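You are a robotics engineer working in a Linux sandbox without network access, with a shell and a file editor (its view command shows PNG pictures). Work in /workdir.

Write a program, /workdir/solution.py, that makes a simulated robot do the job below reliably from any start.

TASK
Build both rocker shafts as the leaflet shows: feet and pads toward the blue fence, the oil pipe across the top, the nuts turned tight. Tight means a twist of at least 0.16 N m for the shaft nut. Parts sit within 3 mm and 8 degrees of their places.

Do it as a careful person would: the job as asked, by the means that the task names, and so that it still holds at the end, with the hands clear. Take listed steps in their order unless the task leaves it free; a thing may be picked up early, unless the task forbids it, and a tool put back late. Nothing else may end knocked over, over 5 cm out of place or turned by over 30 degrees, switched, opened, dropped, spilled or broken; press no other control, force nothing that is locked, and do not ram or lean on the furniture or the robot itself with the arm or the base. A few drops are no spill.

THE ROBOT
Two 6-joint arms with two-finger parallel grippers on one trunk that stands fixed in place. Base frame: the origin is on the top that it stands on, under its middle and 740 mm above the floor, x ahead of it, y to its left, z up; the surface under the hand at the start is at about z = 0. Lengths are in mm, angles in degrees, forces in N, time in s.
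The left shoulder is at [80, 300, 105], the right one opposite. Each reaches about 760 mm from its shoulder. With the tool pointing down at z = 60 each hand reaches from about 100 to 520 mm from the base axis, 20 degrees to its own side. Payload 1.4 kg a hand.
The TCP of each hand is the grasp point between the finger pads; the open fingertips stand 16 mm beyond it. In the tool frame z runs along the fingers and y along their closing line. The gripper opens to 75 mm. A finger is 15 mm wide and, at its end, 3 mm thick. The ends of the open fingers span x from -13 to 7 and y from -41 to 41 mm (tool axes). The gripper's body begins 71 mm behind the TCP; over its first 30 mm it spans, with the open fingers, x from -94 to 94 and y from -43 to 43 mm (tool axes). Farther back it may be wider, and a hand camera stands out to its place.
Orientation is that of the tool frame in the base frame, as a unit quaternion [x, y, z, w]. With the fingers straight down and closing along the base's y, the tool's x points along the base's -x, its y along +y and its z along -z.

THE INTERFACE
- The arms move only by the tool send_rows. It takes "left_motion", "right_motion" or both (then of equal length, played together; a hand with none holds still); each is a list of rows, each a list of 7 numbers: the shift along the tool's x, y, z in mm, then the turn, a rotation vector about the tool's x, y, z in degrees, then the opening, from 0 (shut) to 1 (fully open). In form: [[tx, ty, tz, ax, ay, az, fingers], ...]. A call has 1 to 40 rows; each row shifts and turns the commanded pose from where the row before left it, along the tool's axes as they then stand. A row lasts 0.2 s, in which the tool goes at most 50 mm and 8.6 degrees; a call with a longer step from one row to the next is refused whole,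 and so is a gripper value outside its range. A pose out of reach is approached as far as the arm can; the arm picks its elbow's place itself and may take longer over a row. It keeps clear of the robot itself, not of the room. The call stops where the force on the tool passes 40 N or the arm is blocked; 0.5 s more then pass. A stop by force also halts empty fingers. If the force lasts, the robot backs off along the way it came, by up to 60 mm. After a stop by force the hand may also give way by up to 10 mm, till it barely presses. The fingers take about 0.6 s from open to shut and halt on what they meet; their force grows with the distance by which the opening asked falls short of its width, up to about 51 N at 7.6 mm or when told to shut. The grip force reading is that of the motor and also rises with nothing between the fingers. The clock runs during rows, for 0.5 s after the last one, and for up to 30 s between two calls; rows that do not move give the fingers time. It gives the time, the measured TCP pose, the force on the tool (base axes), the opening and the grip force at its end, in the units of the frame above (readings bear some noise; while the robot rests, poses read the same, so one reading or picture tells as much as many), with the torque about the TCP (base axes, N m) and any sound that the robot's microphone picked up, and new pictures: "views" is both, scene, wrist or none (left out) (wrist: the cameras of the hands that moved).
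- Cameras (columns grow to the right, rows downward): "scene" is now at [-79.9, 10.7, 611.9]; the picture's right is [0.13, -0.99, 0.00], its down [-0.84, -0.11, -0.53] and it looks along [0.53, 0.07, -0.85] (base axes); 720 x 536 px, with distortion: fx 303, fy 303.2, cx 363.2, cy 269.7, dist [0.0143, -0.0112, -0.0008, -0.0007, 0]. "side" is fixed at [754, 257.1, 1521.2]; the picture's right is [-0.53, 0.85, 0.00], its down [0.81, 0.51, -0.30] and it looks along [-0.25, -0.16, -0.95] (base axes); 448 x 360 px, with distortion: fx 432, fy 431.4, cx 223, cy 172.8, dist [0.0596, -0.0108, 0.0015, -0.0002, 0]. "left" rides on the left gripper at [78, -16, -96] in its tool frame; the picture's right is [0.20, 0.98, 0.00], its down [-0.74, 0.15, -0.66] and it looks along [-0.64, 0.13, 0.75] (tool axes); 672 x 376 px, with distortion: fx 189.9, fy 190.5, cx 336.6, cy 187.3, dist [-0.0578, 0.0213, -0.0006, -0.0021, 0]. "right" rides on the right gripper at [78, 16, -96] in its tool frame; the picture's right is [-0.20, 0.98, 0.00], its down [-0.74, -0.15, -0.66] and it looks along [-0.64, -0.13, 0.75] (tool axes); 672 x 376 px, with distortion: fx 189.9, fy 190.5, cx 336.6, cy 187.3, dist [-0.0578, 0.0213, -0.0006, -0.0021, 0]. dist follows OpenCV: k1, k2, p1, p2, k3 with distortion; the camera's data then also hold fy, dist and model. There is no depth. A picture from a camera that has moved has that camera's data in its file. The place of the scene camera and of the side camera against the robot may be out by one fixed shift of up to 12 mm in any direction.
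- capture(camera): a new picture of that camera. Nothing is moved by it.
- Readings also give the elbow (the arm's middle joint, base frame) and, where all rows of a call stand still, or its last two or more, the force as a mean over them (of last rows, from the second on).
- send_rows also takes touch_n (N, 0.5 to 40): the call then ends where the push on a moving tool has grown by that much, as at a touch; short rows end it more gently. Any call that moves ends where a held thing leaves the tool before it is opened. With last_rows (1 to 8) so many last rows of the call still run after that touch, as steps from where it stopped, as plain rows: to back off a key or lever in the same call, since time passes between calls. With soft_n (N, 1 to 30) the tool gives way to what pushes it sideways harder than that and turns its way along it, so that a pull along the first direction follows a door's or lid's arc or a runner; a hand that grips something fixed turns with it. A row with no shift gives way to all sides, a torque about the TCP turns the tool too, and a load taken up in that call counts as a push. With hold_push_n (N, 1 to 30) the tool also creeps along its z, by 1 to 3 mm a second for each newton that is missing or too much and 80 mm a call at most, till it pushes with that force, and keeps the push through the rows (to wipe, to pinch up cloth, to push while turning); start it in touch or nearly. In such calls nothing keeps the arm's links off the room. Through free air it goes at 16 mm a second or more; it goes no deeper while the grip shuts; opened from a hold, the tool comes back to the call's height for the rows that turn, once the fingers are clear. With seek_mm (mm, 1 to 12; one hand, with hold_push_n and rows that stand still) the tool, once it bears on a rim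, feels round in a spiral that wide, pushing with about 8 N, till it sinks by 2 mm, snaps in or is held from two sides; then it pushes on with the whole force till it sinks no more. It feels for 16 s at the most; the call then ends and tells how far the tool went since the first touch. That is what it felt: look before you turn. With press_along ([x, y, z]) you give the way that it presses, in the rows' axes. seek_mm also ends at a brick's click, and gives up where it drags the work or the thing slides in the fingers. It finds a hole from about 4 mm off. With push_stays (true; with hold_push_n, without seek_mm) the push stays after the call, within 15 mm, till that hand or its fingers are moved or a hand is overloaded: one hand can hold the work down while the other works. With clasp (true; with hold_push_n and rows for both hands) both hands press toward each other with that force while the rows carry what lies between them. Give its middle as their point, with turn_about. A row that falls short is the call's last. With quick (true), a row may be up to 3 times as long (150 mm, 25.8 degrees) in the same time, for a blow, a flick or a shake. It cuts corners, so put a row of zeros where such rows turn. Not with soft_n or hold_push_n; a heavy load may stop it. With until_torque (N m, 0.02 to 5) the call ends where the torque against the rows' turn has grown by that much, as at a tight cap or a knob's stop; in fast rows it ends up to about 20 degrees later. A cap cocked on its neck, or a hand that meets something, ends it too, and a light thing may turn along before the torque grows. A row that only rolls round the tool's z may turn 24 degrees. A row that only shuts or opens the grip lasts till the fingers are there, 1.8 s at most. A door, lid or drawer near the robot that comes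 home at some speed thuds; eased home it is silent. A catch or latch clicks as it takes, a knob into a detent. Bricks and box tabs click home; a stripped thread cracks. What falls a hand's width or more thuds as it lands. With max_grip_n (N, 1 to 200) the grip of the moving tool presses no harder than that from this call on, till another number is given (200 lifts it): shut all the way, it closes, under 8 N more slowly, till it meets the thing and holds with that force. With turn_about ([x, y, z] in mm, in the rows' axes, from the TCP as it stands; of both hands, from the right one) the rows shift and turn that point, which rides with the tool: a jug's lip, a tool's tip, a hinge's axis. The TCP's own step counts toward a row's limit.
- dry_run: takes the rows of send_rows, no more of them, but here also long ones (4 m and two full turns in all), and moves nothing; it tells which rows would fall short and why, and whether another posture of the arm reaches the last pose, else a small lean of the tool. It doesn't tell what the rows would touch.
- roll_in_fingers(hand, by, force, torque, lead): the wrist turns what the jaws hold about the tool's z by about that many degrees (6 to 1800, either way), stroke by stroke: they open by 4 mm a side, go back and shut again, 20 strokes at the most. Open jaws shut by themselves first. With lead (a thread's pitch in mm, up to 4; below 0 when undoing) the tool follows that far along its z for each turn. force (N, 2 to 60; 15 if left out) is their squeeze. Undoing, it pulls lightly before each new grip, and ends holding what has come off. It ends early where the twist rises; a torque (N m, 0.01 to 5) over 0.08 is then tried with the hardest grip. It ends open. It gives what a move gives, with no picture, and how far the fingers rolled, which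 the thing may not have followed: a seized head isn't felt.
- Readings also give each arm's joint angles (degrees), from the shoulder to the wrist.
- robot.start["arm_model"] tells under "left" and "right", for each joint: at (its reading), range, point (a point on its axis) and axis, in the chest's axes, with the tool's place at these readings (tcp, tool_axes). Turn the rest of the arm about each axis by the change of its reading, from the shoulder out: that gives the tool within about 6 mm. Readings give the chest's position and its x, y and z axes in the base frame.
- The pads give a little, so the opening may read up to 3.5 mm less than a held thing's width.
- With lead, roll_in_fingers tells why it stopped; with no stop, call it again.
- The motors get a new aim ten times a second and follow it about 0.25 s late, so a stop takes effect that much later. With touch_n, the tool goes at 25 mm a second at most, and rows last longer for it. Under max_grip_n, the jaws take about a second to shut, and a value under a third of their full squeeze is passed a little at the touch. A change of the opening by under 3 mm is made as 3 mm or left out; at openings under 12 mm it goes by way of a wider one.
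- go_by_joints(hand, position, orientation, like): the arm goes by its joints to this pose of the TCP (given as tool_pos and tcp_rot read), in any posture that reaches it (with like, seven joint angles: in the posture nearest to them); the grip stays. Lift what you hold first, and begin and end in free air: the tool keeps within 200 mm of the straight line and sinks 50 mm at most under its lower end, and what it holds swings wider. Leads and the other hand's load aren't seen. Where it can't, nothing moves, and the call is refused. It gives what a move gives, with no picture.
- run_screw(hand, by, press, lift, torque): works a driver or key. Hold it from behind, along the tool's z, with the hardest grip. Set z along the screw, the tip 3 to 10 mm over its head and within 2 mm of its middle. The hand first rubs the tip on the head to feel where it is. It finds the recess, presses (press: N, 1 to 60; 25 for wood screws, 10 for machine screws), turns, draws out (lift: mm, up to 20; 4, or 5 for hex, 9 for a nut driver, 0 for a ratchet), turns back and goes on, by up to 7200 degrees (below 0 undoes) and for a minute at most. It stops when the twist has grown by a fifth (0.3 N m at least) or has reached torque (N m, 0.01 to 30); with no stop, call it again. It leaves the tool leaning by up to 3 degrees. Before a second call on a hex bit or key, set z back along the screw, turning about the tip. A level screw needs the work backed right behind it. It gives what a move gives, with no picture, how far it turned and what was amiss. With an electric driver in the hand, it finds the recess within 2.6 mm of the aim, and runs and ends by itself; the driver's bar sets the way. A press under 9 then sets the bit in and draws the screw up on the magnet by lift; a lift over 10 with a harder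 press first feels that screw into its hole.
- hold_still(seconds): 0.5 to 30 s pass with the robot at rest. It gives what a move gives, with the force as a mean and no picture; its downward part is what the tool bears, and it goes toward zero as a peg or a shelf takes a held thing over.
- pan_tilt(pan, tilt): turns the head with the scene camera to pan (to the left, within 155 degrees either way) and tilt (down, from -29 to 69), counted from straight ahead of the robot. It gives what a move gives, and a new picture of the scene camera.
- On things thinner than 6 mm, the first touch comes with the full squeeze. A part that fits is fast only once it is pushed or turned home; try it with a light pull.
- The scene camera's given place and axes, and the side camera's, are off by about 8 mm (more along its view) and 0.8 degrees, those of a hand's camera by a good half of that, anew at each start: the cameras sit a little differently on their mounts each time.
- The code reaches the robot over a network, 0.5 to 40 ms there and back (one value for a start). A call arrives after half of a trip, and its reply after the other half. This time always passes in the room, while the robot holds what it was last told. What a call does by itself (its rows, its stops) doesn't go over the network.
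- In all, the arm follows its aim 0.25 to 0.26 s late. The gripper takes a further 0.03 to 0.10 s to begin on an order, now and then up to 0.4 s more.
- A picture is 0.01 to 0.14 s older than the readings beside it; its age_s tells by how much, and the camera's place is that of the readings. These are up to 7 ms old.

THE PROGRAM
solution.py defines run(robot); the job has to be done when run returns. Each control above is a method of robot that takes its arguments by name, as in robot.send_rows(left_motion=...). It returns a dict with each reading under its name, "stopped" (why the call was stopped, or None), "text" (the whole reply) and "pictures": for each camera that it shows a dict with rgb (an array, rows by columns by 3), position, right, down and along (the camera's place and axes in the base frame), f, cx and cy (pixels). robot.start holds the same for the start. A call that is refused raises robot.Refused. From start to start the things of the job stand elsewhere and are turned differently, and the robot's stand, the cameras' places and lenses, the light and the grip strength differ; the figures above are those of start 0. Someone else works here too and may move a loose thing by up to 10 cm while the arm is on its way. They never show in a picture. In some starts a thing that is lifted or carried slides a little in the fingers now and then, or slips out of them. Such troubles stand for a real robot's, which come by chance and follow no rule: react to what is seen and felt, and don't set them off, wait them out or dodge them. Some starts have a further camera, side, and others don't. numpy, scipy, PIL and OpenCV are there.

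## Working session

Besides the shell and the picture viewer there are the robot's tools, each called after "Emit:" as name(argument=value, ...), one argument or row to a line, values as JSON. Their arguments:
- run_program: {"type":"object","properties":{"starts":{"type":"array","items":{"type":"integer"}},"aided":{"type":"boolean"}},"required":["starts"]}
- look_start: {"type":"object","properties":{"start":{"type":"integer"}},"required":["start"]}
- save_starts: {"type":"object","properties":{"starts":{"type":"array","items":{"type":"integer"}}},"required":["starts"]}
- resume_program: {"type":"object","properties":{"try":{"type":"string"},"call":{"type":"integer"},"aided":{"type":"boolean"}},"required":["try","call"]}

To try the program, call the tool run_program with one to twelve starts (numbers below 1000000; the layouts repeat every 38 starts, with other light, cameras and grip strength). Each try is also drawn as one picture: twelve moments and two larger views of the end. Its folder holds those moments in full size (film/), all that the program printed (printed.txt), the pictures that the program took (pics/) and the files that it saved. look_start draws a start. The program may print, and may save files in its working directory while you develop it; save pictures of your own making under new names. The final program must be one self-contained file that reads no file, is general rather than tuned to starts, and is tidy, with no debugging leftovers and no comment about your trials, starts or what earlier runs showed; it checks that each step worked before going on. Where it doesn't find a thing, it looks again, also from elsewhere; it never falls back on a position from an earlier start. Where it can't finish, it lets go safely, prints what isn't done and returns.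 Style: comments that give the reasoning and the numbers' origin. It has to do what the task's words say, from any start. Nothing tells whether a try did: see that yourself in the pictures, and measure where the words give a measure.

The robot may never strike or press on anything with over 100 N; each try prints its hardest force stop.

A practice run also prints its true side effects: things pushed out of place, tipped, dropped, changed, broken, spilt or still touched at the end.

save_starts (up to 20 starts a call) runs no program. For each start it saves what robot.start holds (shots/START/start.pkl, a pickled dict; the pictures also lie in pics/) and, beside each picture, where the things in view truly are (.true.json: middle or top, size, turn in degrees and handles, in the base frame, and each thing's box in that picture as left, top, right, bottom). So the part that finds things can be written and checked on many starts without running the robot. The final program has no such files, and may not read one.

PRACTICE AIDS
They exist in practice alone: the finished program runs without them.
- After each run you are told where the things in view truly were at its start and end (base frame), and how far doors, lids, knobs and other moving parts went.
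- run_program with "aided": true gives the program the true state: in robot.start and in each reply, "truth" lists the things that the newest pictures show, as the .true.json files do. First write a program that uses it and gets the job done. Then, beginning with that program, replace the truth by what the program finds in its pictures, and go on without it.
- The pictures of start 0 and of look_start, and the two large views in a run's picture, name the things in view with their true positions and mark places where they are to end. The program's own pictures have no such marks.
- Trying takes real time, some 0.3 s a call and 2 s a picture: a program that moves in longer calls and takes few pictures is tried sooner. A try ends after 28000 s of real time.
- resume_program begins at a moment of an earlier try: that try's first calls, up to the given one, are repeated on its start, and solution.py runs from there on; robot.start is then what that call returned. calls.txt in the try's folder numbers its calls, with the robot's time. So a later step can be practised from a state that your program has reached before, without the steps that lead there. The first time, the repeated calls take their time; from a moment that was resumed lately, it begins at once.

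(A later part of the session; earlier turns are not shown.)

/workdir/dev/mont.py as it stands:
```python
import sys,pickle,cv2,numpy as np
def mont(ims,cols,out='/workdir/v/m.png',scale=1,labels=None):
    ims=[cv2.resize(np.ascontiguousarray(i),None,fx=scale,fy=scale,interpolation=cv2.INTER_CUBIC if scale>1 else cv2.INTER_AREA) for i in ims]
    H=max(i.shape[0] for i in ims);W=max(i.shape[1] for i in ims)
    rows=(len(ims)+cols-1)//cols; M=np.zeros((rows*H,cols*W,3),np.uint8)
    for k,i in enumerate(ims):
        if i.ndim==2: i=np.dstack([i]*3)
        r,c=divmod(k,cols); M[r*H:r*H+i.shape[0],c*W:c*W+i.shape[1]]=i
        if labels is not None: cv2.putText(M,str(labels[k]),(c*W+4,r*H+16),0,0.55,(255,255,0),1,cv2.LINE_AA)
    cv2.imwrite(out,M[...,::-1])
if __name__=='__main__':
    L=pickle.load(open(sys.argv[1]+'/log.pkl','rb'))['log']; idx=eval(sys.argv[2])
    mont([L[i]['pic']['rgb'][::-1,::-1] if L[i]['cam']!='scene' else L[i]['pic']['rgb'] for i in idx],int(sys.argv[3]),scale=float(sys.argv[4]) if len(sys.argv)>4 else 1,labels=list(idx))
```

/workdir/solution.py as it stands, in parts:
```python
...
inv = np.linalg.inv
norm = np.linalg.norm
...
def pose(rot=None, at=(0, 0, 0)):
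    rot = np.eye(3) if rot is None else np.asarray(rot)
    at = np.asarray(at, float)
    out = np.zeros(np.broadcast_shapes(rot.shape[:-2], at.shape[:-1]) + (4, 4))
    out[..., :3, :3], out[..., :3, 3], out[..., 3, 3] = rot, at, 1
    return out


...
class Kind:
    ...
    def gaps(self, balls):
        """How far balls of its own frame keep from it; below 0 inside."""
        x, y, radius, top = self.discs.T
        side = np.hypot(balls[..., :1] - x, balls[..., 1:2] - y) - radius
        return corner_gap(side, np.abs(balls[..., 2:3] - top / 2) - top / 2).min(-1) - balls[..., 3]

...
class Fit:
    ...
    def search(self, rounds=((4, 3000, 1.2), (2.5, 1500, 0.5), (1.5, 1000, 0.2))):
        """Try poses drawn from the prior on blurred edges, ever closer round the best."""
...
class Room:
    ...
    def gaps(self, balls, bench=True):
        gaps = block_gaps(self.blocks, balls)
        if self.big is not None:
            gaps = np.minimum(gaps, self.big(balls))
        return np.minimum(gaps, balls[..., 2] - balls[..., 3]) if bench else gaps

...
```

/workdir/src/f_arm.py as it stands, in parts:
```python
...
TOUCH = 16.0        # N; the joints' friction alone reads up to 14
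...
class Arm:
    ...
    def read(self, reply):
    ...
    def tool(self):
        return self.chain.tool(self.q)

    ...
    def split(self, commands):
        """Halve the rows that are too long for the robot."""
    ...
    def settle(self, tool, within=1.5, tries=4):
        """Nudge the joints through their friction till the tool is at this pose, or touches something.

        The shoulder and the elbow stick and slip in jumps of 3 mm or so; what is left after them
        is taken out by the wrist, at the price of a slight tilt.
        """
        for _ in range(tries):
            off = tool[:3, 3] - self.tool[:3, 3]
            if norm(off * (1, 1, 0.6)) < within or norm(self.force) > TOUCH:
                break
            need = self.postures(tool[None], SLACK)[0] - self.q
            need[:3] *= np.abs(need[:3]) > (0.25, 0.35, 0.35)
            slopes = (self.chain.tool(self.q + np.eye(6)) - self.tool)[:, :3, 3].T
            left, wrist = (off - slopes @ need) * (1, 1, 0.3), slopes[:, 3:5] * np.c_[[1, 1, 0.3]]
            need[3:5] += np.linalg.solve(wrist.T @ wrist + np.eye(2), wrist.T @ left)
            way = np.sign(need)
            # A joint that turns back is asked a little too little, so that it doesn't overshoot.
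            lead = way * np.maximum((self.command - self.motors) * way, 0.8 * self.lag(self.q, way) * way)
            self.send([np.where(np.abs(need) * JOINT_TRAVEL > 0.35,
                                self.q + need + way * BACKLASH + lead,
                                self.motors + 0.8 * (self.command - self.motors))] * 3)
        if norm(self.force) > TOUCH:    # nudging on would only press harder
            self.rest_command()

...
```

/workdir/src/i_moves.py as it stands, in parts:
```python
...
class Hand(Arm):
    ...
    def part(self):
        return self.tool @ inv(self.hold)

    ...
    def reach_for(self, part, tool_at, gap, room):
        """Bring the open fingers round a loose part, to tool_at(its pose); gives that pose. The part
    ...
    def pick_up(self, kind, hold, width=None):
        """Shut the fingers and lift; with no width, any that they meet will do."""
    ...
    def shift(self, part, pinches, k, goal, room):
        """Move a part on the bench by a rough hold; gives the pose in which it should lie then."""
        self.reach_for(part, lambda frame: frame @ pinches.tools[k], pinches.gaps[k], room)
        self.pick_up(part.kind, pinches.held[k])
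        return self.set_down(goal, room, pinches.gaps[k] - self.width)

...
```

```bash
cd /workdir/dev; export OMP_NUM_THREADS=1; cat > /tmp/q.py <<'EOF'
from lib import *
np.set_printoptions(suppress=True,linewidth=200,precision=2)
for run,a,b in (('042_start423',66,73),('042_start432',483,492),('042_start432',498,504)):
    C=pickle.load(open('../runs/'+run+'/log.pkl','rb'))['calls']
    for c in C:
        if a<=c['n']<=b and 'cmds' in c: print(c['n'],'tool',c['tool'][:3,3].round(1),'cmd',c['cmds'][-1],'q',c['motors'])
    print()
EOF
cp /tmp/q.py q_tmp.py; python q_tmp.py; rm q_tmp.py
```

```text
66 tool [ 309.9 -152.5   64.8] cmd [-64.45  55.24  39.15  72.35 -20.64 -51.33] q [-63.98  53.41  39.92  71.15 -19.91 -50.43]
68 tool [ 318.1 -156.1   25.2] cmd [-62.59  54.68  49.91  60.3  -19.09 -48.6 ] q [-62.98  53.92  47.98  61.83 -19.53 -49.22]
69 tool [ 317.4 -154.1   19.2] cmd [-62.67  51.86  51.33  59.04 -19.18 -48.73] q [-62.95  53.17  50.58  59.97 -19.51 -49.08]
70 tool [ 319.1 -157.1   28.2] cmd [-62.73  52.12  48.24  61.23 -19.24 -48.8 ] q [-62.9   53.21  48.62  61.1  -19.4  -49.02]
71 tool [ 317.4 -153.8   22. ] cmd [-62.76  52.34  50.08  60.13 -19.27 -48.84] q [-62.93  53.29  49.85  60.75 -19.46 -49.1 ]
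72 tool [ 320.5 -159.9   30.3] cmd [-62.8   52.53  48.24  60.26 -19.31 -48.89] q [-62.93  53.33  48.11  60.76 -19.5  -49.12]

483 tool [575.9  52.   68.1] cmd [-30.69  49.68  46.68  50.2  -17.94 -32.35] q [-30.55  48.09  48.67  49.13 -17.46 -31.82]
485 tool [581.5  56.2  17.4] cmd [-29.14  53.01  53.48  42.49 -16.62 -30.35] q [-29.5   51.99  52.54  43.78 -17.24 -31.19]
486 tool [584.5  54.5  19.2] cmd [-29.21  49.88  53.85  41.57 -16.47 -30.11] q [-29.49  51.96  52.26  43.12 -17.1  -30.72]
488 tool [588.3  52.2  28.8] cmd [-29.27  50.29  50.7   43.82 -16.6  -30.23] q [-29.51  51.21  51.45  42.99 -17.18 -30.71]
489 tool [583.6  54.6  19.8] cmd [-29.31  52.93  52.62  44.24 -16.71 -30.33] q [-29.51  51.86  52.09  43.63 -17.   -30.81]
490 tool [582.9  55.   19. ] cmd [-29.35  52.71  52.51  42.62 -16.77 -30.43] q [-29.48  51.71  52.36  43.49 -16.98 -30.78]
491 tool [590.3  50.9  30.3] cmd [-29.38  52.51  50.74  42.51 -16.81 -30.5 ] q [-29.54  51.56  50.59  43.2  -17.15 -30.83]
492 tool [591.1  50.9  30.7] cmd [-29.38  52.51  50.74  42.51 -16.81 -30.5 ] q [-29.58  51.57  50.58  43.01 -17.28 -30.8 ]

498 tool [582.9  52.9  70.1] cmd [-29.47  51.8   40.95  52.91 -18.11 -31.84] q [-29.75  50.7   43.35  51.95 -17.5  -31.14]
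499 tool [590.6  50.1  33.4] cmd [-29.22  52.76  50.14  43.62 -16.79 -30.15] q [-29.62  52.5   48.49  44.92 -17.33 -30.69]
500 tool [589.8  51.   34.6] cmd [-29.3   49.88  51.43  42.6  -18.23 -30.26] q [-29.62  51.26  50.54  43.51 -17.55 -30.66]
501 tool [590.1  51.3  39.1] cmd [-29.37  50.15  48.56  44.45 -18.37 -30.34] q [-29.61  50.96  50.07  44.04 -17.66 -30.58]
502 tool [590.1  51.4  37.6] cmd [-29.42  52.56  48.21  44.37 -18.23 -30.39] q [-29.64  50.98  50.48  43.61 -17.68 -30.6 ]
503 tool [591.6  50.5  38. ] cmd [-29.46  53.19  47.44  44.73 -18.12 -30.43] q [-29.62  51.54  49.43  44.1  -17.67 -30.59]
504 tool [591.3  50.5  31.4] cmd [-29.09  53.19  52.53  41.29 -16.78 -30.43] q [-29.59  51.66  50.7   42.88 -17.44 -30.65]
```

```bash
cd /workdir/dev; ./px <<'EOF'
sub('src/f_arm.py','''        The shoulder and the elbow stick and slip in jumps of 3 mm or so; what is left after them
        is taken out by the wrist, at the price of a slight tilt.
        """
        for _ in range(tries):
            off = tool[:3, 3] - self.tool[:3, 3]
            if norm(off * (1, 1, 0.6)) < within or norm(self.force) > TOUCH:
                break
''','''        The shoulder and the elbow stick and slip in jumps of 3 mm or so; what is left after them
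        is taken out by the wrist, at the price of a slight tilt. At a long reach a jump may be 10 mm,
        so there are some further tries that only see to it that it doesn't end on such a one.
        """
        for enough in [within] * tries + [within + 2.5] * 3:
            off = tool[:3, 3] - self.tool[:3, 3]
            if norm(off * (1, 1, 0.6)) < enough or norm(self.force) > TOUCH:
                break
''')
sub('src/i_moves.py','''        self.reach_for(part, lambda frame: frame @ pinches.tools[k], pinches.gaps[k], room)
        self.pick_up(part.kind, pinches.held[k])
''','''        frame = self.reach_for(part, lambda frame: frame @ pinches.tools[k], pinches.gaps[k], room)
        off = (inv(frame @ pinches.tools[k]) @ self.tool)[:3, 3]    # closing takes out only what is across
        self.pick_up(part.kind, pinches.held[k] @ pose(at=off * (1, 0, 1)))
''')
EOF
./mk2.sh h.py e15.py; python -c "import ast;ast.parse(open('/workdir/solution.py').read())"
cat > /workdir/dev/ok.py <<'EOF'
"""Summary of a batch's notes: troubles, stops, worst grasp offsets."""
import sys,glob,re,numpy as np
for d in sorted(glob.glob('/workdir/runs/%s_*'%sys.argv[1])):
    t=open(d+'/notes.txt').read().split('\n')
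    offs=[np.linalg.norm([float(x) for x in re.search(r'\[(.*)\]',l).group(1).split()][:3]) for l in t if 'grasp off' in l]
    print(d[-12:],'worst grasp %.1f'%max(offs),'shifts',sum(' shift ' in l for l in t),'drags',sum('DRAG' in l for l in t),'pushes',sum('  push ' in l for l in t),'entries',sum(' entry ' in l for l in t),[l.strip()[:70] for l in t if 'TROUBLE' in l or 'CRASH' in l])
EOF
python ok.py 042
```

```text
042_start418 worst grasp 2.3 shifts 6 drags 0 pushes 0 entries 17 ["217 p55  TROUBLE the exhaust rocker isn't where it was", '248 p64  TROUBLE the left arm was stopped: stopped in row 10 (left han', '597 p140 TROUBLE the right arm was stopped: stopped in row 8 (right ha']
042_start420 worst grasp 2.6 shifts 5 drags 0 pushes 1 entries 17 []
042_start421 worst grasp 2.8 shifts 4 drags 0 pushes 1 entries 17 ["742 p155 TROUBLE the nut isn't where it was"]
042_start423 worst grasp 3.1 shifts 7 drags 1 pushes 1 entries 17 ['73 p26  TROUBLE the fingers met something beside the pedestal']
042_start427 worst grasp 5.5 shifts 5 drags 0 pushes 0 entries 17 []
042_start432 worst grasp 12.2 shifts 5 drags 0 pushes 1 entries 18 ['496 p113 TROUBLE something is in the way on the bench']
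042_start436 worst grasp 2.1 shifts 6 drags 0 pushes 0 entries 17 ['90 p33  TROUBLE the left arm was stopped: stopped in row 8 (left hand)']
042_start437 worst grasp 2.4 shifts 8 drags 2 pushes 1 entries 17 []
042_start438 worst grasp 4.9 shifts 5 drags 0 pushes 0 entries 17 []
042_start440 worst grasp 2.1 shifts 5 drags 0 pushes 0 entries 17 []
042_start445 worst grasp 2.2 shifts 2 drags 0 pushes 0 entries 17 ["235 p57  TROUBLE the sleeve isn't where it was"]
042_start447 worst grasp 2.9 shifts 7 drags 0 pushes 5 entries 17 ['580 p132 TROUBLE the right arm was stopped: stopped in row 9 (right ha']
```

Emit:
run_program(
  starts=[467,473,457,493,460,462,463,464,466,468,469,471],
)

```text
start 467: the program ran to its end; ended at 3187 s after 1280 calls; force stops 0; side effects: none; picture: runs/043_start467/film.png
truly, at the start (base frame, mm): shaft pedestal middle [128.0, -19.0, 11.0], turned -32.0 degrees; thrust washer middle [370.0, 158.0, 14.0], turned -135.0 degrees; inlet rocker middle [775.0, 584.0, 8.0], turned -14.0 degrees; spacer sleeve middle [143.0, 237.0, 12.0], turned -176.0 degrees; inlet rocker middle [333.0, 614.0, 8.0], turned -94.0 degrees; thrust washer middle [326.0, 114.0, 14.0], turned -135.0 degrees; shaft pedestal middle [506.0, 213.0, 11.0], turned -173.0 degrees; shaft pedestal middle [251.0, 345.0, 11.0], turned 120.0 degrees; thrust washer middle [282.0, 70.0, 14.0], turned -135.0 degrees; exhaust rocker middle [392.0, 496.0, 8.0], turned 115.0 degrees; spacer sleeve middle [337.0, 401.0, 12.0], turned -92.0 degrees; exhaust rocker middle [582.0, 513.0, 8.0], turned 125.0 degrees; thrust washer middle [238.0, 26.0, 14.0], turned -135.0 degrees; shaft pedestal middle [189.0, 446.0, 11.0], turned 168.0 degrees; oil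 pipe middle [266.0, 498.0, 12.0], turned -32.0 degrees; shaft nut middle [613.0, 561.0, 8.0], turned 51.0 degrees
truly, at the end (base frame, mm): shaft pedestal middle [482.0, 388.0, 51.0], turned -136.0 degrees; thrust washer middle [386.0, 300.0, 64.0], turned 150.0 degrees; inlet rocker middle [484.0, 397.0, 114.0], turned -136.0 degrees; spacer sleeve middle [386.0, 301.0, 94.0], turned -104.0 degrees; inlet rocker middle [484.0, 398.0, 74.0], turned -135.0 degrees; thrust washer middle [477.0, 393.0, 64.0], turned 164.0 degrees; shaft pedestal middle [390.0, 296.0, 137.0], turned -136.0 degrees; shaft pedestal middle [390.0, 296.0, 51.0], turned -134.0 degrees; thrust washer middle [477.0, 393.0, 124.0], turned -150.0 degrees; exhaust rocker middle [389.0, 303.0, 74.0], turned -136.0 degrees; spacer sleeve middle [477.0, 392.0, 94.0], turned -107.0 degrees; exhaust rocker middle [389.0, 303.0, 114.0], turned -136.0 degrees; thrust washer middle [385.0, 301.0, 124.0], turned 30.0 degrees; shaft pedestal middle [481.0, 388.0, 137.0], turned -137.0 degrees; oil pipe middle [431.0, 346.0, 161.0], turned 45.0 degrees; shaft nut middle [477.0, 392.0, 166.0], turned -3.0 degrees
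Trying again, as the right arm fell short.
Trying again, as no inlet rocker is in sight.
Trying again, as the fingers met something beside the inlet rocker.
A nut is tight, at 0.42 N m.
A nut is tight, at 0.58 N m.

start 473: the program ran to its end; ended at 2478 s after 1018 calls; force stops 0; side effects: none; picture: runs/043_start473/film.png
truly, at the start (base frame, mm): shaft pedestal middle [432.0, 55.0, 11.0], turned 46.0 degrees; thrust washer middle [299.0, -54.0, 14.0], turned -135.0 degrees; inlet rocker middle [222.0, 347.0, 8.0], turned 94.0 degrees; spacer sleeve middle [361.0, -65.0, 12.0], turned -179.0 degrees; inlet rocker middle [551.0, 294.0, 8.0], turned -57.0 degrees; thrust washer middle [255.0, -98.0, 14.0], turned -135.0 degrees; shaft pedestal middle [277.0, -233.0, 11.0], turned 61.0 degrees; shaft pedestal middle [367.0, -151.0, 11.0], turned 47.0 degrees; thrust washer middle [211.0, -142.0, 14.0], turned -135.0 degrees; exhaust rocker middle [525.0, 567.0, 8.0], turned -115.0 degrees; spacer sleeve middle [110.0, 59.0, 12.0], turned 62.0 degrees; exhaust rocker middle [685.0, 349.0, 8.0], turned -175.0 degrees; thrust washer middle [168.0, -186.0, 14.0], turned -135.0 degrees; shaft pedestal middle [160.0, 224.0, 11.0], turned -37.0 degrees; oil pipe middle [591.0, 152.0, 12.0], turned 57.0 degrees; shaft nut middle [542.0, 401.0, 8.0], turned -158.0 degrees
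truly, at the end (base frame, mm): shaft pedestal middle [319.0, 84.0, 137.0], turned -136.0 degrees; thrust washer middle [315.0, 88.0, 64.0], turned -150.0 degrees; inlet rocker middle [413.0, 186.0, 114.0], turned -135.0 degrees; spacer sleeve middle [314.0, 88.0, 94.0], turned -179.0 degrees; inlet rocker middle [414.0, 185.0, 74.0], turned -136.0 degrees; thrust washer middle [315.0, 88.0, 124.0], turned -76.0 degrees; shaft pedestal middle [411.0, 176.0, 51.0], turned -134.0 degrees; shaft pedestal middle [319.0, 84.0, 51.0], turned -135.0 degrees; thrust washer middle [407.0, 180.0, 64.0], turned -26.0 degrees; exhaust rocker middle [319.0, 90.0, 74.0], turned -135.0 degrees; spacer sleeve middle [407.0, 180.0, 94.0], turned -170.0 degrees; exhaust rocker middle [318.0, 90.0, 114.0], turned -138.0 degrees; thrust washer middle [407.0, 180.0, 124.0], turned -1.0 degrees; shaft pedestal middle [411.0, 176.0, 137.0], turned -136.0 degrees; oil pipe middle [360.0, 134.0, 161.0], turned 45.0 degrees; shaft nut middle [315.0, 88.0, 166.0], turned 121.0 degrees
Trying again, as the left arm was stopped: stopped in row 10 (left hand): the held thing left the tool; the commanded pose is now the measured one.
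A nut is tight, at 0.42 N m.
A nut is tight, at 0.41 N m.

start 457: the program ran to its end; ended at 2728 s after 1125 calls; force stops 0; side effects: none; picture: runs/043_start457/film.png
truly, at the start (base frame, mm): shaft pedestal middle [263.0, 140.0, 11.0], turned 119.0 degrees; thrust washer middle [450.0, -127.0, 14.0], turned -90.0 degrees; inlet rocker middle [271.0, 421.0, 8.0], turned -134.0 degrees; spacer sleeve middle [117.0, -102.0, 12.0], turned 88.0 degrees; inlet rocker middle [526.0, 52.0, 8.0], turned 22.0 degrees; thrust washer middle [450.0, -189.0, 14.0], turned -90.0 degrees; shaft pedestal middle [347.0, -238.0, 11.0], turned -149.0 degrees; shaft pedestal middle [234.0, -265.0, 11.0], turned -22.0 degrees; thrust washer middle [450.0, -251.0, 14.0], turned -90.0 degrees; exhaust rocker middle [126.0, 75.0, 8.0], turned 126.0 degrees; spacer sleeve middle [659.0, -108.0, 12.0], turned 68.0 degrees; exhaust rocker middle [290.0, 287.0, 8.0], turned 167.0 degrees; thrust washer middle [450.0, -313.0, 14.0], turned -90.0 degrees; shaft pedestal middle [605.0, -270.0, 11.0], turned -88.0 degrees; oil pipe middle [264.0, -35.0, 12.0], turned 70.0 degrees; shaft nut middle [490.0, -49.0, 8.0], turned 14.0 degrees
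truly, at the end (base frame, mm): shaft pedestal middle [366.0, 115.0, 51.0], turned -90.0 degrees; thrust washer middle [360.0, 115.0, 64.0], turned -75.0 degrees; inlet rocker middle [361.0, 123.0, 74.0], turned -90.0 degrees; spacer sleeve middle [360.0, 115.0, 94.0], turned -167.0 degrees; inlet rocker middle [361.0, 124.0, 114.0], turned -90.0 degrees; thrust washer middle [360.0, -15.0, 64.0], turned -75.0 degrees; shaft pedestal middle [366.0, 115.0, 137.0], turned 92.0 degrees; shaft pedestal middle [366.0, -15.0, 137.0], turned -89.0 degrees; thrust washer middle [360.0, 115.0, 124.0], turned -46.0 degrees; exhaust rocker middle [361.0, -11.0, 74.0], turned -90.0 degrees; spacer sleeve middle [360.0, -15.0, 94.0], turned 55.0 degrees; exhaust rocker middle [361.0, -10.0, 114.0], turned -89.0 degrees; thrust washer middle [360.0, -15.0, 124.0], turned -46.0 degrees; shaft pedestal middle [366.0, -15.0, 51.0], turned -90.0 degrees; oil pipe middle [359.0, 50.0, 161.0], turned 90.0 degrees; shaft nut middle [360.0, 115.0, 166.0], turned 41.0 degrees
Trying again, as the left arm was stopped: stopped in row 5 (left hand): the held thing left the tool; the commanded pose is now the measured one.
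A nut is tight, at 0.45 N m.
A nut is tight, at 0.45 N m.

start 493: the program ran to its end; ended at 3028 s after 1177 calls; force stops 1, the hardest at 40 N; side effects: none; picture: runs/043_start493/film.png
truly, at the start (base frame, mm): shaft pedestal middle [532.0, 90.0, 11.0], turned -153.0 degrees; thrust washer middle [450.0, 73.0, 14.0], turned -90.0 degrees; inlet rocker middle [443.0, 527.0, 8.0], turned -178.0 degrees; spacer sleeve middle [510.0, 22.0, 12.0], turned 32.0 degrees; inlet rocker middle [268.0, 463.0, 8.0], turned 97.0 degrees; thrust washer middle [450.0, 11.0, 14.0], turned -90.0 degrees; shaft pedestal middle [331.0, -83.0, 11.0], turned -22.0 degrees; shaft pedestal middle [269.0, 35.0, 11.0], turned 169.0 degrees; thrust washer middle [450.0, -51.0, 14.0], turned -90.0 degrees; exhaust rocker middle [343.0, 515.0, 8.0], turned 83.0 degrees; spacer sleeve middle [343.0, 66.0, 12.0], turned -21.0 degrees; exhaust rocker middle [473.0, 600.0, 8.0], turned -172.0 degrees; thrust washer middle [450.0, -113.0, 14.0], turned -90.0 degrees; shaft pedestal middle [116.0, -13.0, 11.0], turned -136.0 degrees; oil pipe middle [536.0, 236.0, 12.0], turned 144.0 degrees; shaft nut middle [132.0, 620.0, 8.0], turned -116.0 degrees
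truly, at the end (base frame, mm): shaft pedestal middle [366.0, 315.0, 137.0], turned -90.0 degrees; thrust washer middle [360.0, 315.0, 64.0], turned -119.0 degrees; inlet rocker middle [362.0, 323.0, 74.0], turned -92.0 degrees; spacer sleeve middle [360.0, 315.0, 94.0], turned 71.0 degrees; inlet rocker middle [361.0, 323.0, 114.0], turned -93.0 degrees; thrust washer middle [360.0, 315.0, 124.0], turned -43.0 degrees; shaft pedestal middle [366.0, 185.0, 137.0], turned -92.0 degrees; shaft pedestal middle [366.0, 315.0, 51.0], turned -90.0 degrees; thrust washer middle [360.0, 185.0, 64.0], turned -90.0 degrees; exhaust rocker middle [361.0, 189.0, 74.0], turned -90.0 degrees; spacer sleeve middle [360.0, 185.0, 94.0], turned -34.0 degrees; exhaust rocker middle [361.0, 189.0, 114.0], turned -87.0 degrees; thrust washer middle [360.0, 185.0, 124.0], turned -76.0 degrees; shaft pedestal middle [366.0, 185.0, 51.0], turned -91.0 degrees; oil pipe middle [359.0, 250.0, 161.0], turned 90.0 degrees; shaft nut middle [360.0, 185.0, 166.0], turned -18.0 degrees
Trying again, as the pipe isn't where it was.
Trying again, as the left arm was stopped: stopped in row 2 (left hand): the force on the tool passed its limit at 40 N (the readings are from after the stop); the commanded pose is now the measured one.
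A nut is tight, at 0.48 N m.
Trying again, as no nut is in sight.
A nut is tight, at 0.51 N m.

start 460: the program ran to its end; ended at 2162 s after 954 calls; force stops 0; side effects: none; picture: runs/043_start460/film.png
truly, at the start (base frame, mm): shaft pedestal middle [197.0, 67.0, 11.0], turned 57.0 degrees; thrust washer middle [450.0, -27.0, 14.0], turned -90.0 degrees; inlet rocker middle [280.0, 355.0, 8.0], turned -86.0 degrees; spacer sleeve middle [338.0, -102.0, 12.0], turned 155.0 degrees; inlet rocker middle [160.0, 270.0, 8.0], turned 80.0 degrees; thrust washer middle [450.0, -89.0, 14.0], turned -90.0 degrees; shaft pedestal middle [454.0, -338.0, 11.0], turned -110.0 degrees; shaft pedestal middle [378.0, -258.0, 11.0], turned 94.0 degrees; thrust washer middle [450.0, -151.0, 14.0], turned -90.0 degrees; exhaust rocker middle [480.0, 387.0, 8.0], turned 44.0 degrees; spacer sleeve middle [277.0, -48.0, 12.0], turned 70.0 degrees; exhaust rocker middle [180.0, 495.0, 8.0], turned -16.0 degrees; thrust washer middle [450.0, -213.0, 14.0], turned -90.0 degrees; shaft pedestal middle [551.0, 68.0, 11.0], turned -55.0 degrees; oil pipe middle [507.0, 207.0, 12.0], turned 32.0 degrees; shaft nut middle [247.0, 264.0, 8.0], turned 72.0 degrees
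truly, at the end (base frame, mm): shaft pedestal middle [366.0, 215.0, 137.0], turned -92.0 degrees; thrust washer middle [360.0, 215.0, 64.0], turned -121.0 degrees; inlet rocker middle [362.0, 223.0, 74.0], turned -91.0 degrees; spacer sleeve middle [360.0, 85.0, 94.0], turned 141.0 degrees; inlet rocker middle [361.0, 223.0, 114.0], turned -90.0 degrees; thrust washer middle [360.0, 85.0, 64.0], turned -106.0 degrees; shaft pedestal middle [366.0, 85.0, 51.0], turned -90.0 degrees; shaft pedestal middle [366.0, 85.0, 137.0], turned -92.0 degrees; thrust washer middle [360.0, 215.0, 124.0], turned -75.0 degrees; exhaust rocker middle [361.0, 90.0, 114.0], turned -89.0 degrees; spacer sleeve middle [360.0, 215.0, 94.0], turned 56.0 degrees; exhaust rocker middle [361.0, 89.0, 74.0], turned -89.0 degrees; thrust washer middle [360.0, 85.0, 124.0], turned -45.0 degrees; shaft pedestal middle [366.0, 215.0, 51.0], turned -91.0 degrees; oil pipe middle [360.0, 150.0, 161.0], turned -91.0 degrees; shaft nut middle [360.0, 85.0, 166.0], turned -18.0 degrees
A nut is tight, at 0.52 N m.
A nut is tight, at 0.44 N m.

start 462: the program ran to its end; ended at 2208 s after 951 calls; force stops 0; side effects: none; picture: runs/043_start462/film.png
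truly, at the start (base frame, mm): shaft pedestal middle [361.0, -141.0, 11.0], turned 85.0 degrees; thrust washer middle [450.0, -127.0, 14.0], turned -90.0 degrees; inlet rocker middle [166.0, 104.0, 8.0], turned -42.0 degrees; spacer sleeve middle [419.0, -389.0, 12.0], turned -114.0 degrees; inlet rocker middle [540.0, 57.0, 8.0], turned 9.0 degrees; thrust washer middle [450.0, -189.0, 14.0], turned -90.0 degrees; shaft pedestal middle [187.0, -26.0, 11.0], turned -15.0 degrees; shaft pedestal middle [330.0, -351.0, 11.0], turned 70.0 degrees; thrust washer middle [450.0, -251.0, 14.0], turned -90.0 degrees; exhaust rocker middle [472.0, 359.0, 8.0], turned 57.0 degrees; spacer sleeve middle [143.0, -237.0, 12.0], turned -35.0 degrees; exhaust rocker middle [373.0, 244.0, 8.0], turned 79.0 degrees; thrust washer middle [450.0, -313.0, 14.0], turned -90.0 degrees; shaft pedestal middle [243.0, -135.0, 11.0], turned 178.0 degrees; oil pipe middle [268.0, 55.0, 12.0], turned -80.0 degrees; shaft nut middle [474.0, 228.0, 8.0], turned 14.0 degrees
truly, at the end (base frame, mm): shaft pedestal middle [366.0, 115.0, 137.0], turned -91.0 degrees; thrust washer middle [360.0, -15.0, 64.0], turned -150.0 degrees; inlet rocker middle [361.0, 123.0, 74.0], turned -92.0 degrees; spacer sleeve middle [360.0, -15.0, 94.0], turned -94.0 degrees; inlet rocker middle [361.0, 123.0, 114.0], turned -90.0 degrees; thrust washer middle [360.0, 115.0, 64.0], turned -60.0 degrees; shaft pedestal middle [366.0, -15.0, 51.0], turned -90.0 degrees; shaft pedestal middle [366.0, -15.0, 137.0], turned -90.0 degrees; thrust washer middle [360.0, 115.0, 124.0], turned -44.0 degrees; exhaust rocker middle [361.0, -10.0, 114.0], turned -89.0 degrees; spacer sleeve middle [360.0, 115.0, 94.0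], turned 41.0 degrees; exhaust rocker middle [362.0, -11.0, 74.0], turned -93.0 degrees; thrust washer middle [360.0, -15.0, 124.0], turned -45.0 degrees; shaft pedestal middle [366.0, 115.0, 51.0], turned -90.0 degrees; oil pipe middle [359.0, 50.0, 161.0], turned -90.0 degrees; shaft nut middle [360.0, -15.0, 166.0], turned -85.0 degrees
A nut is tight, at 0.57 N m.
A nut is tight, at 0.70 N m.

start 463: the program ran to its end; ended at 2263 s after 941 calls; force stops 0; side effects: none; picture: runs/043_start463/film.png
truly, at the start (base frame, mm): shaft pedestal middle [172.0, -50.0, 11.0], turned 52.0 degrees; thrust washer middle [400.0, -77.0, 14.0], turned -90.0 degrees; inlet rocker middle [87.0, 465.0, 8.0], turned -74.0 degrees; spacer sleeve middle [102.0, -114.0, 12.0], turned -163.0 degrees; inlet rocker middle [322.0, 377.0, 8.0], turned 132.0 degrees; thrust washer middle [400.0, -139.0, 14.0], turned -90.0 degrees; shaft pedestal middle [474.0, 134.0, 11.0], turned -78.0 degrees; shaft pedestal middle [218.0, -338.0, 11.0], turned -63.0 degrees; thrust washer middle [400.0, -201.0, 14.0], turned -90.0 degrees; exhaust rocker middle [162.0, 236.0, 8.0], turned -100.0 degrees; spacer sleeve middle [464.0, -168.0, 12.0], turned 115.0 degrees; exhaust rocker middle [449.0, 536.0, 8.0], turned -60.0 degrees; thrust washer middle [400.0, -263.0, 14.0], turned -90.0 degrees; shaft pedestal middle [337.0, -378.0, 11.0], turned 167.0 degrees; oil pipe middle [493.0, -25.0, 12.0], turned -101.0 degrees; shaft nut middle [247.0, 261.0, 8.0], turned -3.0 degrees
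truly, at the end (base frame, mm): shaft pedestal middle [316.0, 165.0, 51.0], turned -91.0 degrees; thrust washer middle [310.0, 165.0, 64.0], turned -60.0 degrees; inlet rocker middle [311.0, 173.0, 114.0], turned -90.0 degrees; spacer sleeve middle [310.0, 165.0, 94.0], turned -13.0 degrees; inlet rocker middle [311.0, 173.0, 74.0], turned -91.0 degrees; thrust washer middle [310.0, 35.0, 64.0], turned -74.0 degrees; shaft pedestal middle [316.0, 165.0, 137.0], turned -88.0 degrees; shaft pedestal middle [316.0, 35.0, 137.0], turned -90.0 degrees; thrust washer middle [310.0, 165.0, 124.0], turned -46.0 degrees; exhaust rocker middle [311.0, 39.0, 114.0], turned -92.0 degrees; spacer sleeve middle [310.0, 35.0, 94.0], turned 143.0 degrees; exhaust rocker middle [311.0, 39.0, 74.0], turned -89.0 degrees; thrust washer middle [310.0, 35.0, 124.0], turned -45.0 degrees; shaft pedestal middle [316.0, 35.0, 51.0], turned -89.0 degrees; oil pipe middle [309.0, 100.0, 161.0], turned -90.0 degrees; shaft nut middle [310.0, 35.0, 166.0], turned -79.0 degrees
A nut is tight, at 0.54 N m.
A nut is tight, at 0.50 N m.

start 464: the program ran to its end; ended at 2389 s after 997 calls; force stops 0; side effects: none; picture: runs/043_start464/film.png
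truly, at the start (base frame, mm): shaft pedestal middle [377.0, -64.0, 11.0], turned -180.0 degrees; thrust washer middle [450.0, -27.0, 14.0], turned -90.0 degrees; inlet rocker middle [179.0, 355.0, 8.0], turned 129.0 degrees; spacer sleeve middle [274.0, 6.0, 12.0], turned -40.0 degrees; inlet rocker middle [555.0, 165.0, 8.0], turned -158.0 degrees; thrust washer middle [450.0, -89.0, 14.0], turned -90.0 degrees; shaft pedestal middle [166.0, -9.0, 11.0], turned 116.0 degrees; shaft pedestal middle [276.0, 210.0, 11.0], turned -36.0 degrees; thrust washer middle [450.0, -151.0, 14.0], turned -90.0 degrees; exhaust rocker middle [425.0, 533.0, 8.0], turned 89.0 degrees; spacer sleeve middle [604.0, -35.0, 12.0], turned -116.0 degrees; exhaust rocker middle [115.0, 512.0, 8.0], turned -130.0 degrees; thrust washer middle [450.0, -213.0, 14.0], turned -90.0 degrees; shaft pedestal middle [275.0, -145.0, 11.0], turned -110.0 degrees; oil pipe middle [436.0, 360.0, 12.0], turned 159.0 degrees; shaft nut middle [174.0, 180.0, 8.0], turned -102.0 degrees
truly, at the end (base frame, mm): shaft pedestal middle [366.0, 85.0, 137.0], turned -89.0 degrees; thrust washer middle [360.0, 215.0, 64.0], turned -105.0 degrees; inlet rocker middle [361.0, 223.0, 74.0], turned -89.0 degrees; spacer sleeve middle [360.0, 215.0, 94.0], turned -55.0 degrees; inlet rocker middle [361.0, 223.0, 114.0], turned -89.0 degrees; thrust washer middle [360.0, 85.0, 64.0], turned -105.0 degrees; shaft pedestal middle [366.0, 215.0, 51.0], turned -91.0 degrees; shaft pedestal middle [366.0, 215.0, 137.0], turned -90.0 degrees; thrust washer middle [360.0, 215.0, 124.0], turned -135.0 degrees; exhaust rocker middle [361.0, 89.0, 74.0], turned -89.0 degrees; spacer sleeve middle [360.0, 85.0, 94.0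], turned -101.0 degrees; exhaust rocker middle [361.0, 89.0, 114.0], turned -89.0 degrees; thrust washer middle [360.0, 85.0, 124.0], turned -45.0 degrees; shaft pedestal middle [366.0, 85.0, 51.0], turned -89.0 degrees; oil pipe middle [359.0, 150.0, 161.0], turned 90.0 degrees; shaft nut middle [360.0, 85.0, 166.0], turned 162.0 degrees
Trying again, as the exhaust rocker isn't where it was.
A nut is tight, at 0.57 N m.
A nut is tight, at 0.43 N m.

start 466: the program ran to its end; ended at 2141 s after 883 calls; force stops 0; side effects: none; picture: runs/043_start466/film.png
truly, at the start (base frame, mm): shaft pedestal middle [576.0, -238.0, 11.0], turned 154.0 degrees; thrust washer middle [400.0, -177.0, 14.0], turned -90.0 degrees; inlet rocker middle [123.0, 179.0, 8.0], turned -159.0 degrees; spacer sleeve middle [309.0, -315.0, 12.0], turned 95.0 degrees; inlet rocker middle [439.0, 117.0, 8.0], turned -89.0 degrees; thrust washer middle [400.0, -239.0, 14.0], turned -90.0 degrees; shaft pedestal middle [222.0, -173.0, 11.0], turned -147.0 degrees; shaft pedestal middle [390.0, -449.0, 11.0], turned -119.0 degrees; thrust washer middle [400.0, -301.0, 14.0], turned -90.0 degrees; exhaust rocker middle [136.0, 16.0, 8.0], turned 101.0 degrees; spacer sleeve middle [309.0, -177.0, 12.0], turned 73.0 degrees; exhaust rocker middle [436.0, 236.0, 8.0], turned 24.0 degrees; thrust washer middle [400.0, -363.0, 14.0], turned -90.0 degrees; shaft pedestal middle [477.0, -155.0, 11.0], turned -158.0 degrees; oil pipe middle [486.0, -4.0, 12.0], turned 167.0 degrees; shaft nut middle [451.0, 322.0, 8.0], turned -53.0 degrees
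truly, at the end (base frame, mm): shaft pedestal middle [316.0, -65.0, 137.0], turned -89.0 degrees; thrust washer middle [310.0, 65.0, 124.0], turned -60.0 degrees; inlet rocker middle [311.0, 73.0, 114.0], turned -90.0 degrees; spacer sleeve middle [310.0, -65.0, 94.0], turned -160.0 degrees; inlet rocker middle [311.0, 73.0, 74.0], turned -90.0 degrees; thrust washer middle [310.0, -65.0, 124.0], turned -46.0 degrees; shaft pedestal middle [316.0, 65.0, 51.0], turned -91.0 degrees; shaft pedestal middle [316.0, -65.0, 51.0], turned -91.0 degrees; thrust washer middle [310.0, 65.0, 64.0], turned -60.0 degrees; exhaust rocker middle [311.0, -61.0, 74.0], turned -91.0 degrees; spacer sleeve middle [310.0, 65.0, 94.0], turned 57.0 degrees; exhaust rocker middle [311.0, -60.0, 114.0], turned -90.0 degrees; thrust washer middle [310.0, -65.0, 64.0], turned -75.0 degrees; shaft pedestal middle [316.0, 65.0, 137.0], turned -89.0 degrees; oil pipe middle [310.0, 0.0, 161.0], turned -91.0 degrees; shaft nut middle [310.0, -65.0, 166.0], turned 160.0 degrees
A nut is tight, at 0.49 N m.
A nut is tight, at 0.52 N m.

start 468: the program ran to its end; ended at 2261 s after 937 calls; force stops 0; side effects: none; picture: runs/043_start468/film.png
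truly, at the start (base frame, mm): shaft pedestal middle [595.0, -132.0, 11.0], turned 114.0 degrees; thrust washer middle [450.0, -27.0, 14.0], turned -90.0 degrees; inlet rocker middle [425.0, 430.0, 8.0], turned 136.0 degrees; spacer sleeve middle [257.0, 17.0, 12.0], turned 9.0 degrees; inlet rocker middle [206.0, 350.0, 8.0], turned -19.0 degrees; thrust washer middle [450.0, -89.0, 14.0], turned -90.0 degrees; shaft pedestal middle [376.0, -315.0, 11.0], turned -11.0 degrees; shaft pedestal middle [131.0, -60.0, 11.0], turned 145.0 degrees; thrust washer middle [450.0, -151.0, 14.0], turned -90.0 degrees; exhaust rocker middle [395.0, 572.0, 8.0], turned -97.0 degrees; spacer sleeve middle [525.0, 30.0, 12.0], turned 157.0 degrees; exhaust rocker middle [156.0, 481.0, 8.0], turned -31.0 degrees; thrust washer middle [450.0, -213.0, 14.0], turned -90.0 degrees; shaft pedestal middle [362.0, -158.0, 11.0], turned 13.0 degrees; oil pipe middle [170.0, 188.0, 12.0], turned -23.0 degrees; shaft nut middle [499.0, 230.0, 8.0], turned 96.0 degrees
truly, at the end (base frame, mm): shaft pedestal middle [366.0, 85.0, 137.0], turned -91.0 degrees; thrust washer middle [360.0, 215.0, 64.0], turned -104.0 degrees; inlet rocker middle [361.0, 223.0, 74.0], turned -90.0 degrees; spacer sleeve middle [360.0, 215.0, 94.0], turned -12.0 degrees; inlet rocker middle [361.0, 223.0, 114.0], turned -89.0 degrees; thrust washer middle [360.0, 85.0, 64.0], turned -89.0 degrees; shaft pedestal middle [366.0, 85.0, 51.0], turned -90.0 degrees; shaft pedestal middle [366.0, 215.0, 51.0], turned -90.0 degrees; thrust washer middle [360.0, 215.0, 124.0], turned -89.0 degrees; exhaust rocker middle [361.0, 90.0, 114.0], turned -88.0 degrees; spacer sleeve middle [360.0, 85.0, 94.0], turned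 -142.0 degrees; exhaust rocker middle [361.0, 89.0, 74.0], turned -90.0 degrees; thrust washer middle [360.0, 85.0, 124.0], turned -44.0 degrees; shaft pedestal middle [366.0, 215.0, 137.0], turned -90.0 degrees; oil pipe middle [360.0, 150.0, 161.0], turned -89.0 degrees; shaft nut middle [360.0, 85.0, 166.0], turned -17.0 degrees
Trying again, as the exhaust rocker isn't where it was.
A nut is tight, at 0.41 N m.
A nut is tight, at 0.45 N m.

start 469: the program ran to its end; ended at 2271 s after 981 calls; force stops 0; side effects: none; picture: runs/043_start469/film.png
truly, at the start (base frame, mm): shaft pedestal middle [197.0, 70.0, 11.0], turned -163.0 degrees; thrust washer middle [450.0, -27.0, 14.0], turned -90.0 degrees; inlet rocker middle [253.0, 279.0, 8.0], turned 72.0 degrees; spacer sleeve middle [380.0, -261.0, 12.0], turned -172.0 degrees; inlet rocker middle [413.0, 340.0, 8.0], turned -167.0 degrees; thrust washer middle [450.0, -89.0, 14.0], turned -90.0 degrees; shaft pedestal middle [273.0, -203.0, 11.0], turned -41.0 degrees; shaft pedestal middle [185.0, -5.0, 11.0], turned -29.0 degrees; thrust washer middle [450.0, -151.0, 14.0], turned -90.0 degrees; exhaust rocker middle [398.0, 588.0, 8.0], turned 98.0 degrees; spacer sleeve middle [188.0, -96.0, 12.0], turned -25.0 degrees; exhaust rocker middle [151.0, 438.0, 8.0], turned -36.0 degrees; thrust washer middle [450.0, -213.0, 14.0], turned -90.0 degrees; shaft pedestal middle [528.0, -194.0, 11.0], turned 15.0 degrees; oil pipe middle [428.0, 456.0, 12.0], turned 138.0 degrees; shaft nut middle [234.0, 373.0, 8.0], turned 127.0 degrees
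truly, at the end (base frame, mm): shaft pedestal middle [366.0, 215.0, 51.0], turned -89.0 degrees; thrust washer middle [360.0, 215.0, 64.0], turned -91.0 degrees; inlet rocker middle [361.0, 223.0, 74.0], turned -88.0 degrees; spacer sleeve middle [360.0, 85.0, 94.0], turned -156.0 degrees; inlet rocker middle [361.0, 223.0, 114.0], turned -89.0 degrees; thrust washer middle [360.0, 85.0, 64.0], turned -105.0 degrees; shaft pedestal middle [366.0, 215.0, 137.0], turned -91.0 degrees; shaft pedestal middle [366.0, 85.0, 51.0], turned -90.0 degrees; thrust washer middle [360.0, 215.0, 124.0], turned -75.0 degrees; exhaust rocker middle [361.0, 90.0, 74.0], turned -90.0 degrees; spacer sleeve middle [360.0, 215.0, 94.0], turned -39.0 degrees; exhaust rocker middle [361.0, 89.0, 114.0], turned -89.0 degrees; thrust washer middle [360.0, 85.0, 124.0], turned -60.0 degrees; shaft pedestal middle [366.0, 85.0, 137.0], turned -91.0 degrees; oil pipe middle [359.0, 150.0, 161.0], turned 90.0 degrees; shaft nut middle [360.0, 85.0, 166.0], turned -139.0 degrees
A nut is tight, at 0.49 N m.
A nut is tight, at 0.48 N m.

start 471: the program ran to its end; ended at 2187 s after 942 calls; force stops 0; side effects: none; picture: runs/043_start471/film.png
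truly, at the start (base frame, mm): shaft pedestal middle [541.0, -174.0, 11.0], turned -180.0 degrees; thrust washer middle [400.0, -77.0, 14.0], turned -90.0 degrees; inlet rocker middle [51.0, 123.0, 8.0], turned -76.0 degrees; spacer sleeve middle [314.0, -106.0, 12.0], turned 132.0 degrees; inlet rocker middle [266.0, 326.0, 8.0], turned -39.0 degrees; thrust washer middle [400.0, -139.0, 14.0], turned -90.0 degrees; shaft pedestal middle [513.0, 29.0, 11.0], turned -133.0 degrees; shaft pedestal middle [192.0, -361.0, 11.0], turned -118.0 degrees; thrust washer middle [400.0, -201.0, 14.0], turned -90.0 degrees; exhaust rocker middle [132.0, 463.0, 8.0], turned 155.0 degrees; spacer sleeve middle [131.0, -149.0, 12.0], turned -170.0 degrees; exhaust rocker middle [400.0, 317.0, 8.0], turned 105.0 degrees; thrust washer middle [400.0, -263.0, 14.0], turned -90.0 degrees; shaft pedestal middle [507.0, -344.0, 11.0], turned -96.0 degrees; oil pipe middle [176.0, 39.0, 12.0], turned 52.0 degrees; shaft nut middle [227.0, 421.0, 8.0], turned -90.0 degrees
truly, at the end (base frame, mm): shaft pedestal middle [316.0, 165.0, 137.0], turned -90.0 degrees; thrust washer middle [310.0, 165.0, 64.0], turned -90.0 degrees; inlet rocker middle [311.0, 174.0, 114.0], turned -89.0 degrees; spacer sleeve middle [310.0, 35.0, 94.0], turned 119.0 degrees; inlet rocker middle [311.0, 173.0, 74.0], turned -90.0 degrees; thrust washer middle [310.0, 35.0, 64.0], turned -104.0 degrees; shaft pedestal middle [316.0, 165.0, 51.0], turned -90.0 degrees; shaft pedestal middle [316.0, 35.0, 137.0], turned -90.0 degrees; thrust washer middle [310.0, 165.0, 124.0], turned -45.0 degrees; exhaust rocker middle [311.0, 39.0, 114.0], turned -92.0 degrees; spacer sleeve middle [310.0, 165.0,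 94.0], turned -31.0 degrees; exhaust rocker middle [311.0, 40.0, 74.0], turned -90.0 degrees; thrust washer middle [310.0, 35.0, 124.0], turned -45.0 degrees; shaft pedestal middle [316.0, 35.0, 51.0], turned -89.0 degrees; oil pipe middle [309.0, 100.0, 161.0], turned 90.0 degrees; shaft nut middle [310.0, 35.0, 166.0], turned -78.0 degrees
A nut is tight, at 0.44 N m.
A nut is tight, at 0.58 N m.
```

```bash
cd /workdir/dev; python ok.py 043 | cut -c1-90; cd ../runs; for s in 493; do echo == $s; grep -v "found\|fixture \|lookout" 043_start$s/notes.txt | grep -B7 -A6 "TROUBLE" | cut -c1-210; done; grep "seated pedestal 126\|examine pedestal" 043_start457/notes.txt | cut -c1-150
```

```text
043_start457 worst grasp 3.0 shifts 9 drags 1 pushes 0 entries 18 ['94 p33  TROUBLE the le
043_start460 worst grasp 3.9 shifts 4 drags 0 pushes 1 entries 17 []
043_start462 worst grasp 3.3 shifts 6 drags 1 pushes 2 entries 17 []
043_start463 worst grasp 2.2 shifts 6 drags 0 pushes 0 entries 17 []
043_start464 worst grasp 4.0 shifts 7 drags 0 pushes 0 entries 17 ["377 p87  TROUBLE the e
043_start466 worst grasp 2.4 shifts 5 drags 0 pushes 0 entries 17 []
043_start467 worst grasp 2.4 shifts 15 drags 6 pushes 0 entries 17 ['329 p83  TROUBLE the 
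043_start468 worst grasp 4.5 shifts 6 drags 0 pushes 0 entries 17 ["366 p85  TROUBLE the e
043_start469 worst grasp 2.5 shifts 6 drags 0 pushes 0 entries 18 []
043_start471 worst grasp 3.1 shifts 5 drags 0 pushes 0 entries 17 []
043_start473 worst grasp 3.0 shifts 6 drags 0 pushes 2 entries 17 ['329 p84  TROUBLE the l
043_start493 worst grasp 4.0 shifts 7 drags 0 pushes 2 entries 18 ["547 p126 TROUBLE the p
== 493
 533 p123   down 126.00 [  0.8   0.6 128.5   0.3  -0.7   0.2] [-0.1 -1.5  5.3]
 538 p124   seated pedestal 126.00 [-0.2 -0.9  1.2 -1.1] 0.80 76 colour 0.00
 538 p124 SNAP 538 14 clock [1179.3]
 538 p124 plan pipe [None]
 538 p124   shift 15.11 left [527.1 246.3] lean 0.00 tool [-0.5 -0.  -0.9] at [ 4.1 -1.9 28.4] skew [  1.2   0.  -22.6] gap 44.00 to [ 256.7 -164.4    0. ] lean 0.00
 541 p125   see pipe [ 0.3 -0.   0.5  0.   0.1 -0.   2.3 -2.3  0. ] 0.82 colour 0.00
 547 p126   see pipe [-0.1  0.  -0.  -0.   0.  -0.  -0.3  0.2 -0.3] 0.01 colour False
 547 p126 TROUBLE the pipe isn't where it was
 571 p133 examine pipe [558.2 258.2   0. ] 82.25 at [511.7 300.9   0. ] lean 0.00 yaw -43.10 [8.2 0.  0. ]
 571 p133 plan pipe [None]
 571 p133   shift 13.92 left [511.7 300.9] lean 0.00 tool [-0.6  0.  -0.8] at [59.   1.6 17.5] skew [ 0.7 -0.2  3.4] gap 39.50 to [321.3   6.1   0. ] lean 0.00
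 574 p134   see pipe [-0.3  0.  -0.3 -0.  -0.   0.  -1.3 -0.1 -0.1] 0.80 colour 0.00
 577 p135   see pipe [ 0.3 -0.1  0.8  0.  -0.  -0.  -0.2  1.3 -0.1] 0.49 colour False
 581 p135   grasp off [ 0.3 -0.9  1.4  0.1  0.3 -0.1]
--
 631 p148 SNAP 631 15 clock [1441.1]
 631 p148 plan nut [26, 21]
 631 p148   chosen 26.00 left [112.1 623.9] pitch 30 heading -0.00 to [346.9 321.3] -28.76 drop 0.00
 634 p149   see nut [ 0.3 -0.   0.4  0.   0.  -0.   2.8  0.3  2.3] 0.71 colour 0.00
 636 p150   see nut [ 0.3 -0.3  0.3  0.  -0.  -0.  -0.2  1.1  0.3] 0.56 colour False
 637 p150   grasp off [ 0.3 -0.5  0.6  0.4 -0.2 -0.1]
 638 p150 STOP stopped in row 2 (left hand): the force on the tool passed its limit at 40 N (the readings are from after the stop); the commanded pose is now the measured one
 639 p150 TROUBLE the left arm was stopped: stopped in row 2 (left hand): the force on the tool passed its limit at 40 N (the readings are from after the stop); the commanded pose is now the measured one
 662 p157 examine nut [337.9 276.1  11.7] 8.00
 666 p159 examine nut [338.8 236.1  11.7] 8.00
 666 p159 survey [('nut', 1, 1, 2)]
 668 p160 survey [('nut', 1, 1, 2)]
 670 p161 survey [('nut', 1, 1, 2)]
 672 p162 survey [('nut', 1, 1, 2)]
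--
 930 p214 survey [('nut', 0, 0, 1)]
 932 p215 survey [('nut', 0, 0, 1)]
 934 p216 survey [('nut', 0, 0, 1)]
 936 p217 survey [('nut', 0, 0, 1)]
 938 p218 survey [('nut', 0, 0, 1)]
 940 p219 survey [('nut', 0, 0, 1)]
 942 p220 survey [('nut', 0, 0, 1)]
 944 p221 TROUBLE no nut is in sight
 966 p228 examine nut [337.9 276.1  11.7] 8.00
 970 p230 examine nut [338.8 236.1  11.7] 8.00
 970 p230 survey [('nut', 0, 0, 1)]
 973 p231 survey [('nut', 0, 0, 1)]
 975 p232 survey [('nut', 0, 0, 1)]
 977 p233 survey [('nut', 0, 0, 1)]
 116 p40  examine pedestal [ 589.4 -197.2    0. ] 47.37 at [ 586.6 -196.6    0. ] lean 0.00 yaw -62.28 [6.8 0.  0. ]
 120 p42  examine pedestal [283.3 130.4   0. ] 41.12 at [282.5 130.3   0. ] lean 0.00 yaw 118.07 [6.4 0.  0. ]
 145 p46  examine pedestal [216.4 -31.7   0. ] 48.91 at [215.3 -28.5   0. ] lean 0.00 yaw -150.57 [7. 0. 0.]
 588 p137 examine pedestal [ 244.  -284.8    0. ] 59.15 at [ 242.2 -285.2    0. ] lean 0.00 yaw -22.52 [7.6 0.  0. ]
 592 p139 examine pedestal [ 398.4 -213.7    0. ] 43.91 at [ 397.9 -213.9    0. ] lean 0.00 yaw 26.18 [6.5 0.  0. ]
 611 p143 examine pedestal [154.2  -0.3   0. ] 50.76 at [152.2   4.2   0. ] lean 0.00 yaw -148.75 [7. 0. 0.]
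 643 p150   seated pedestal 126.00 [ 0.2 -0.5  1.   0.9] 0.71 78 colour 0.00
 666 p154 examine pedestal [229.6  52.    0. ] 50.31 at [233.5  56.4   0. ] lean 0.00 yaw 162.78 [6.7 0.  0. ]
 697 p160   seated pedestal 126.00 [ 0.1 -0.8  1.1  0.9] 0.80 77 colour 0.00
```

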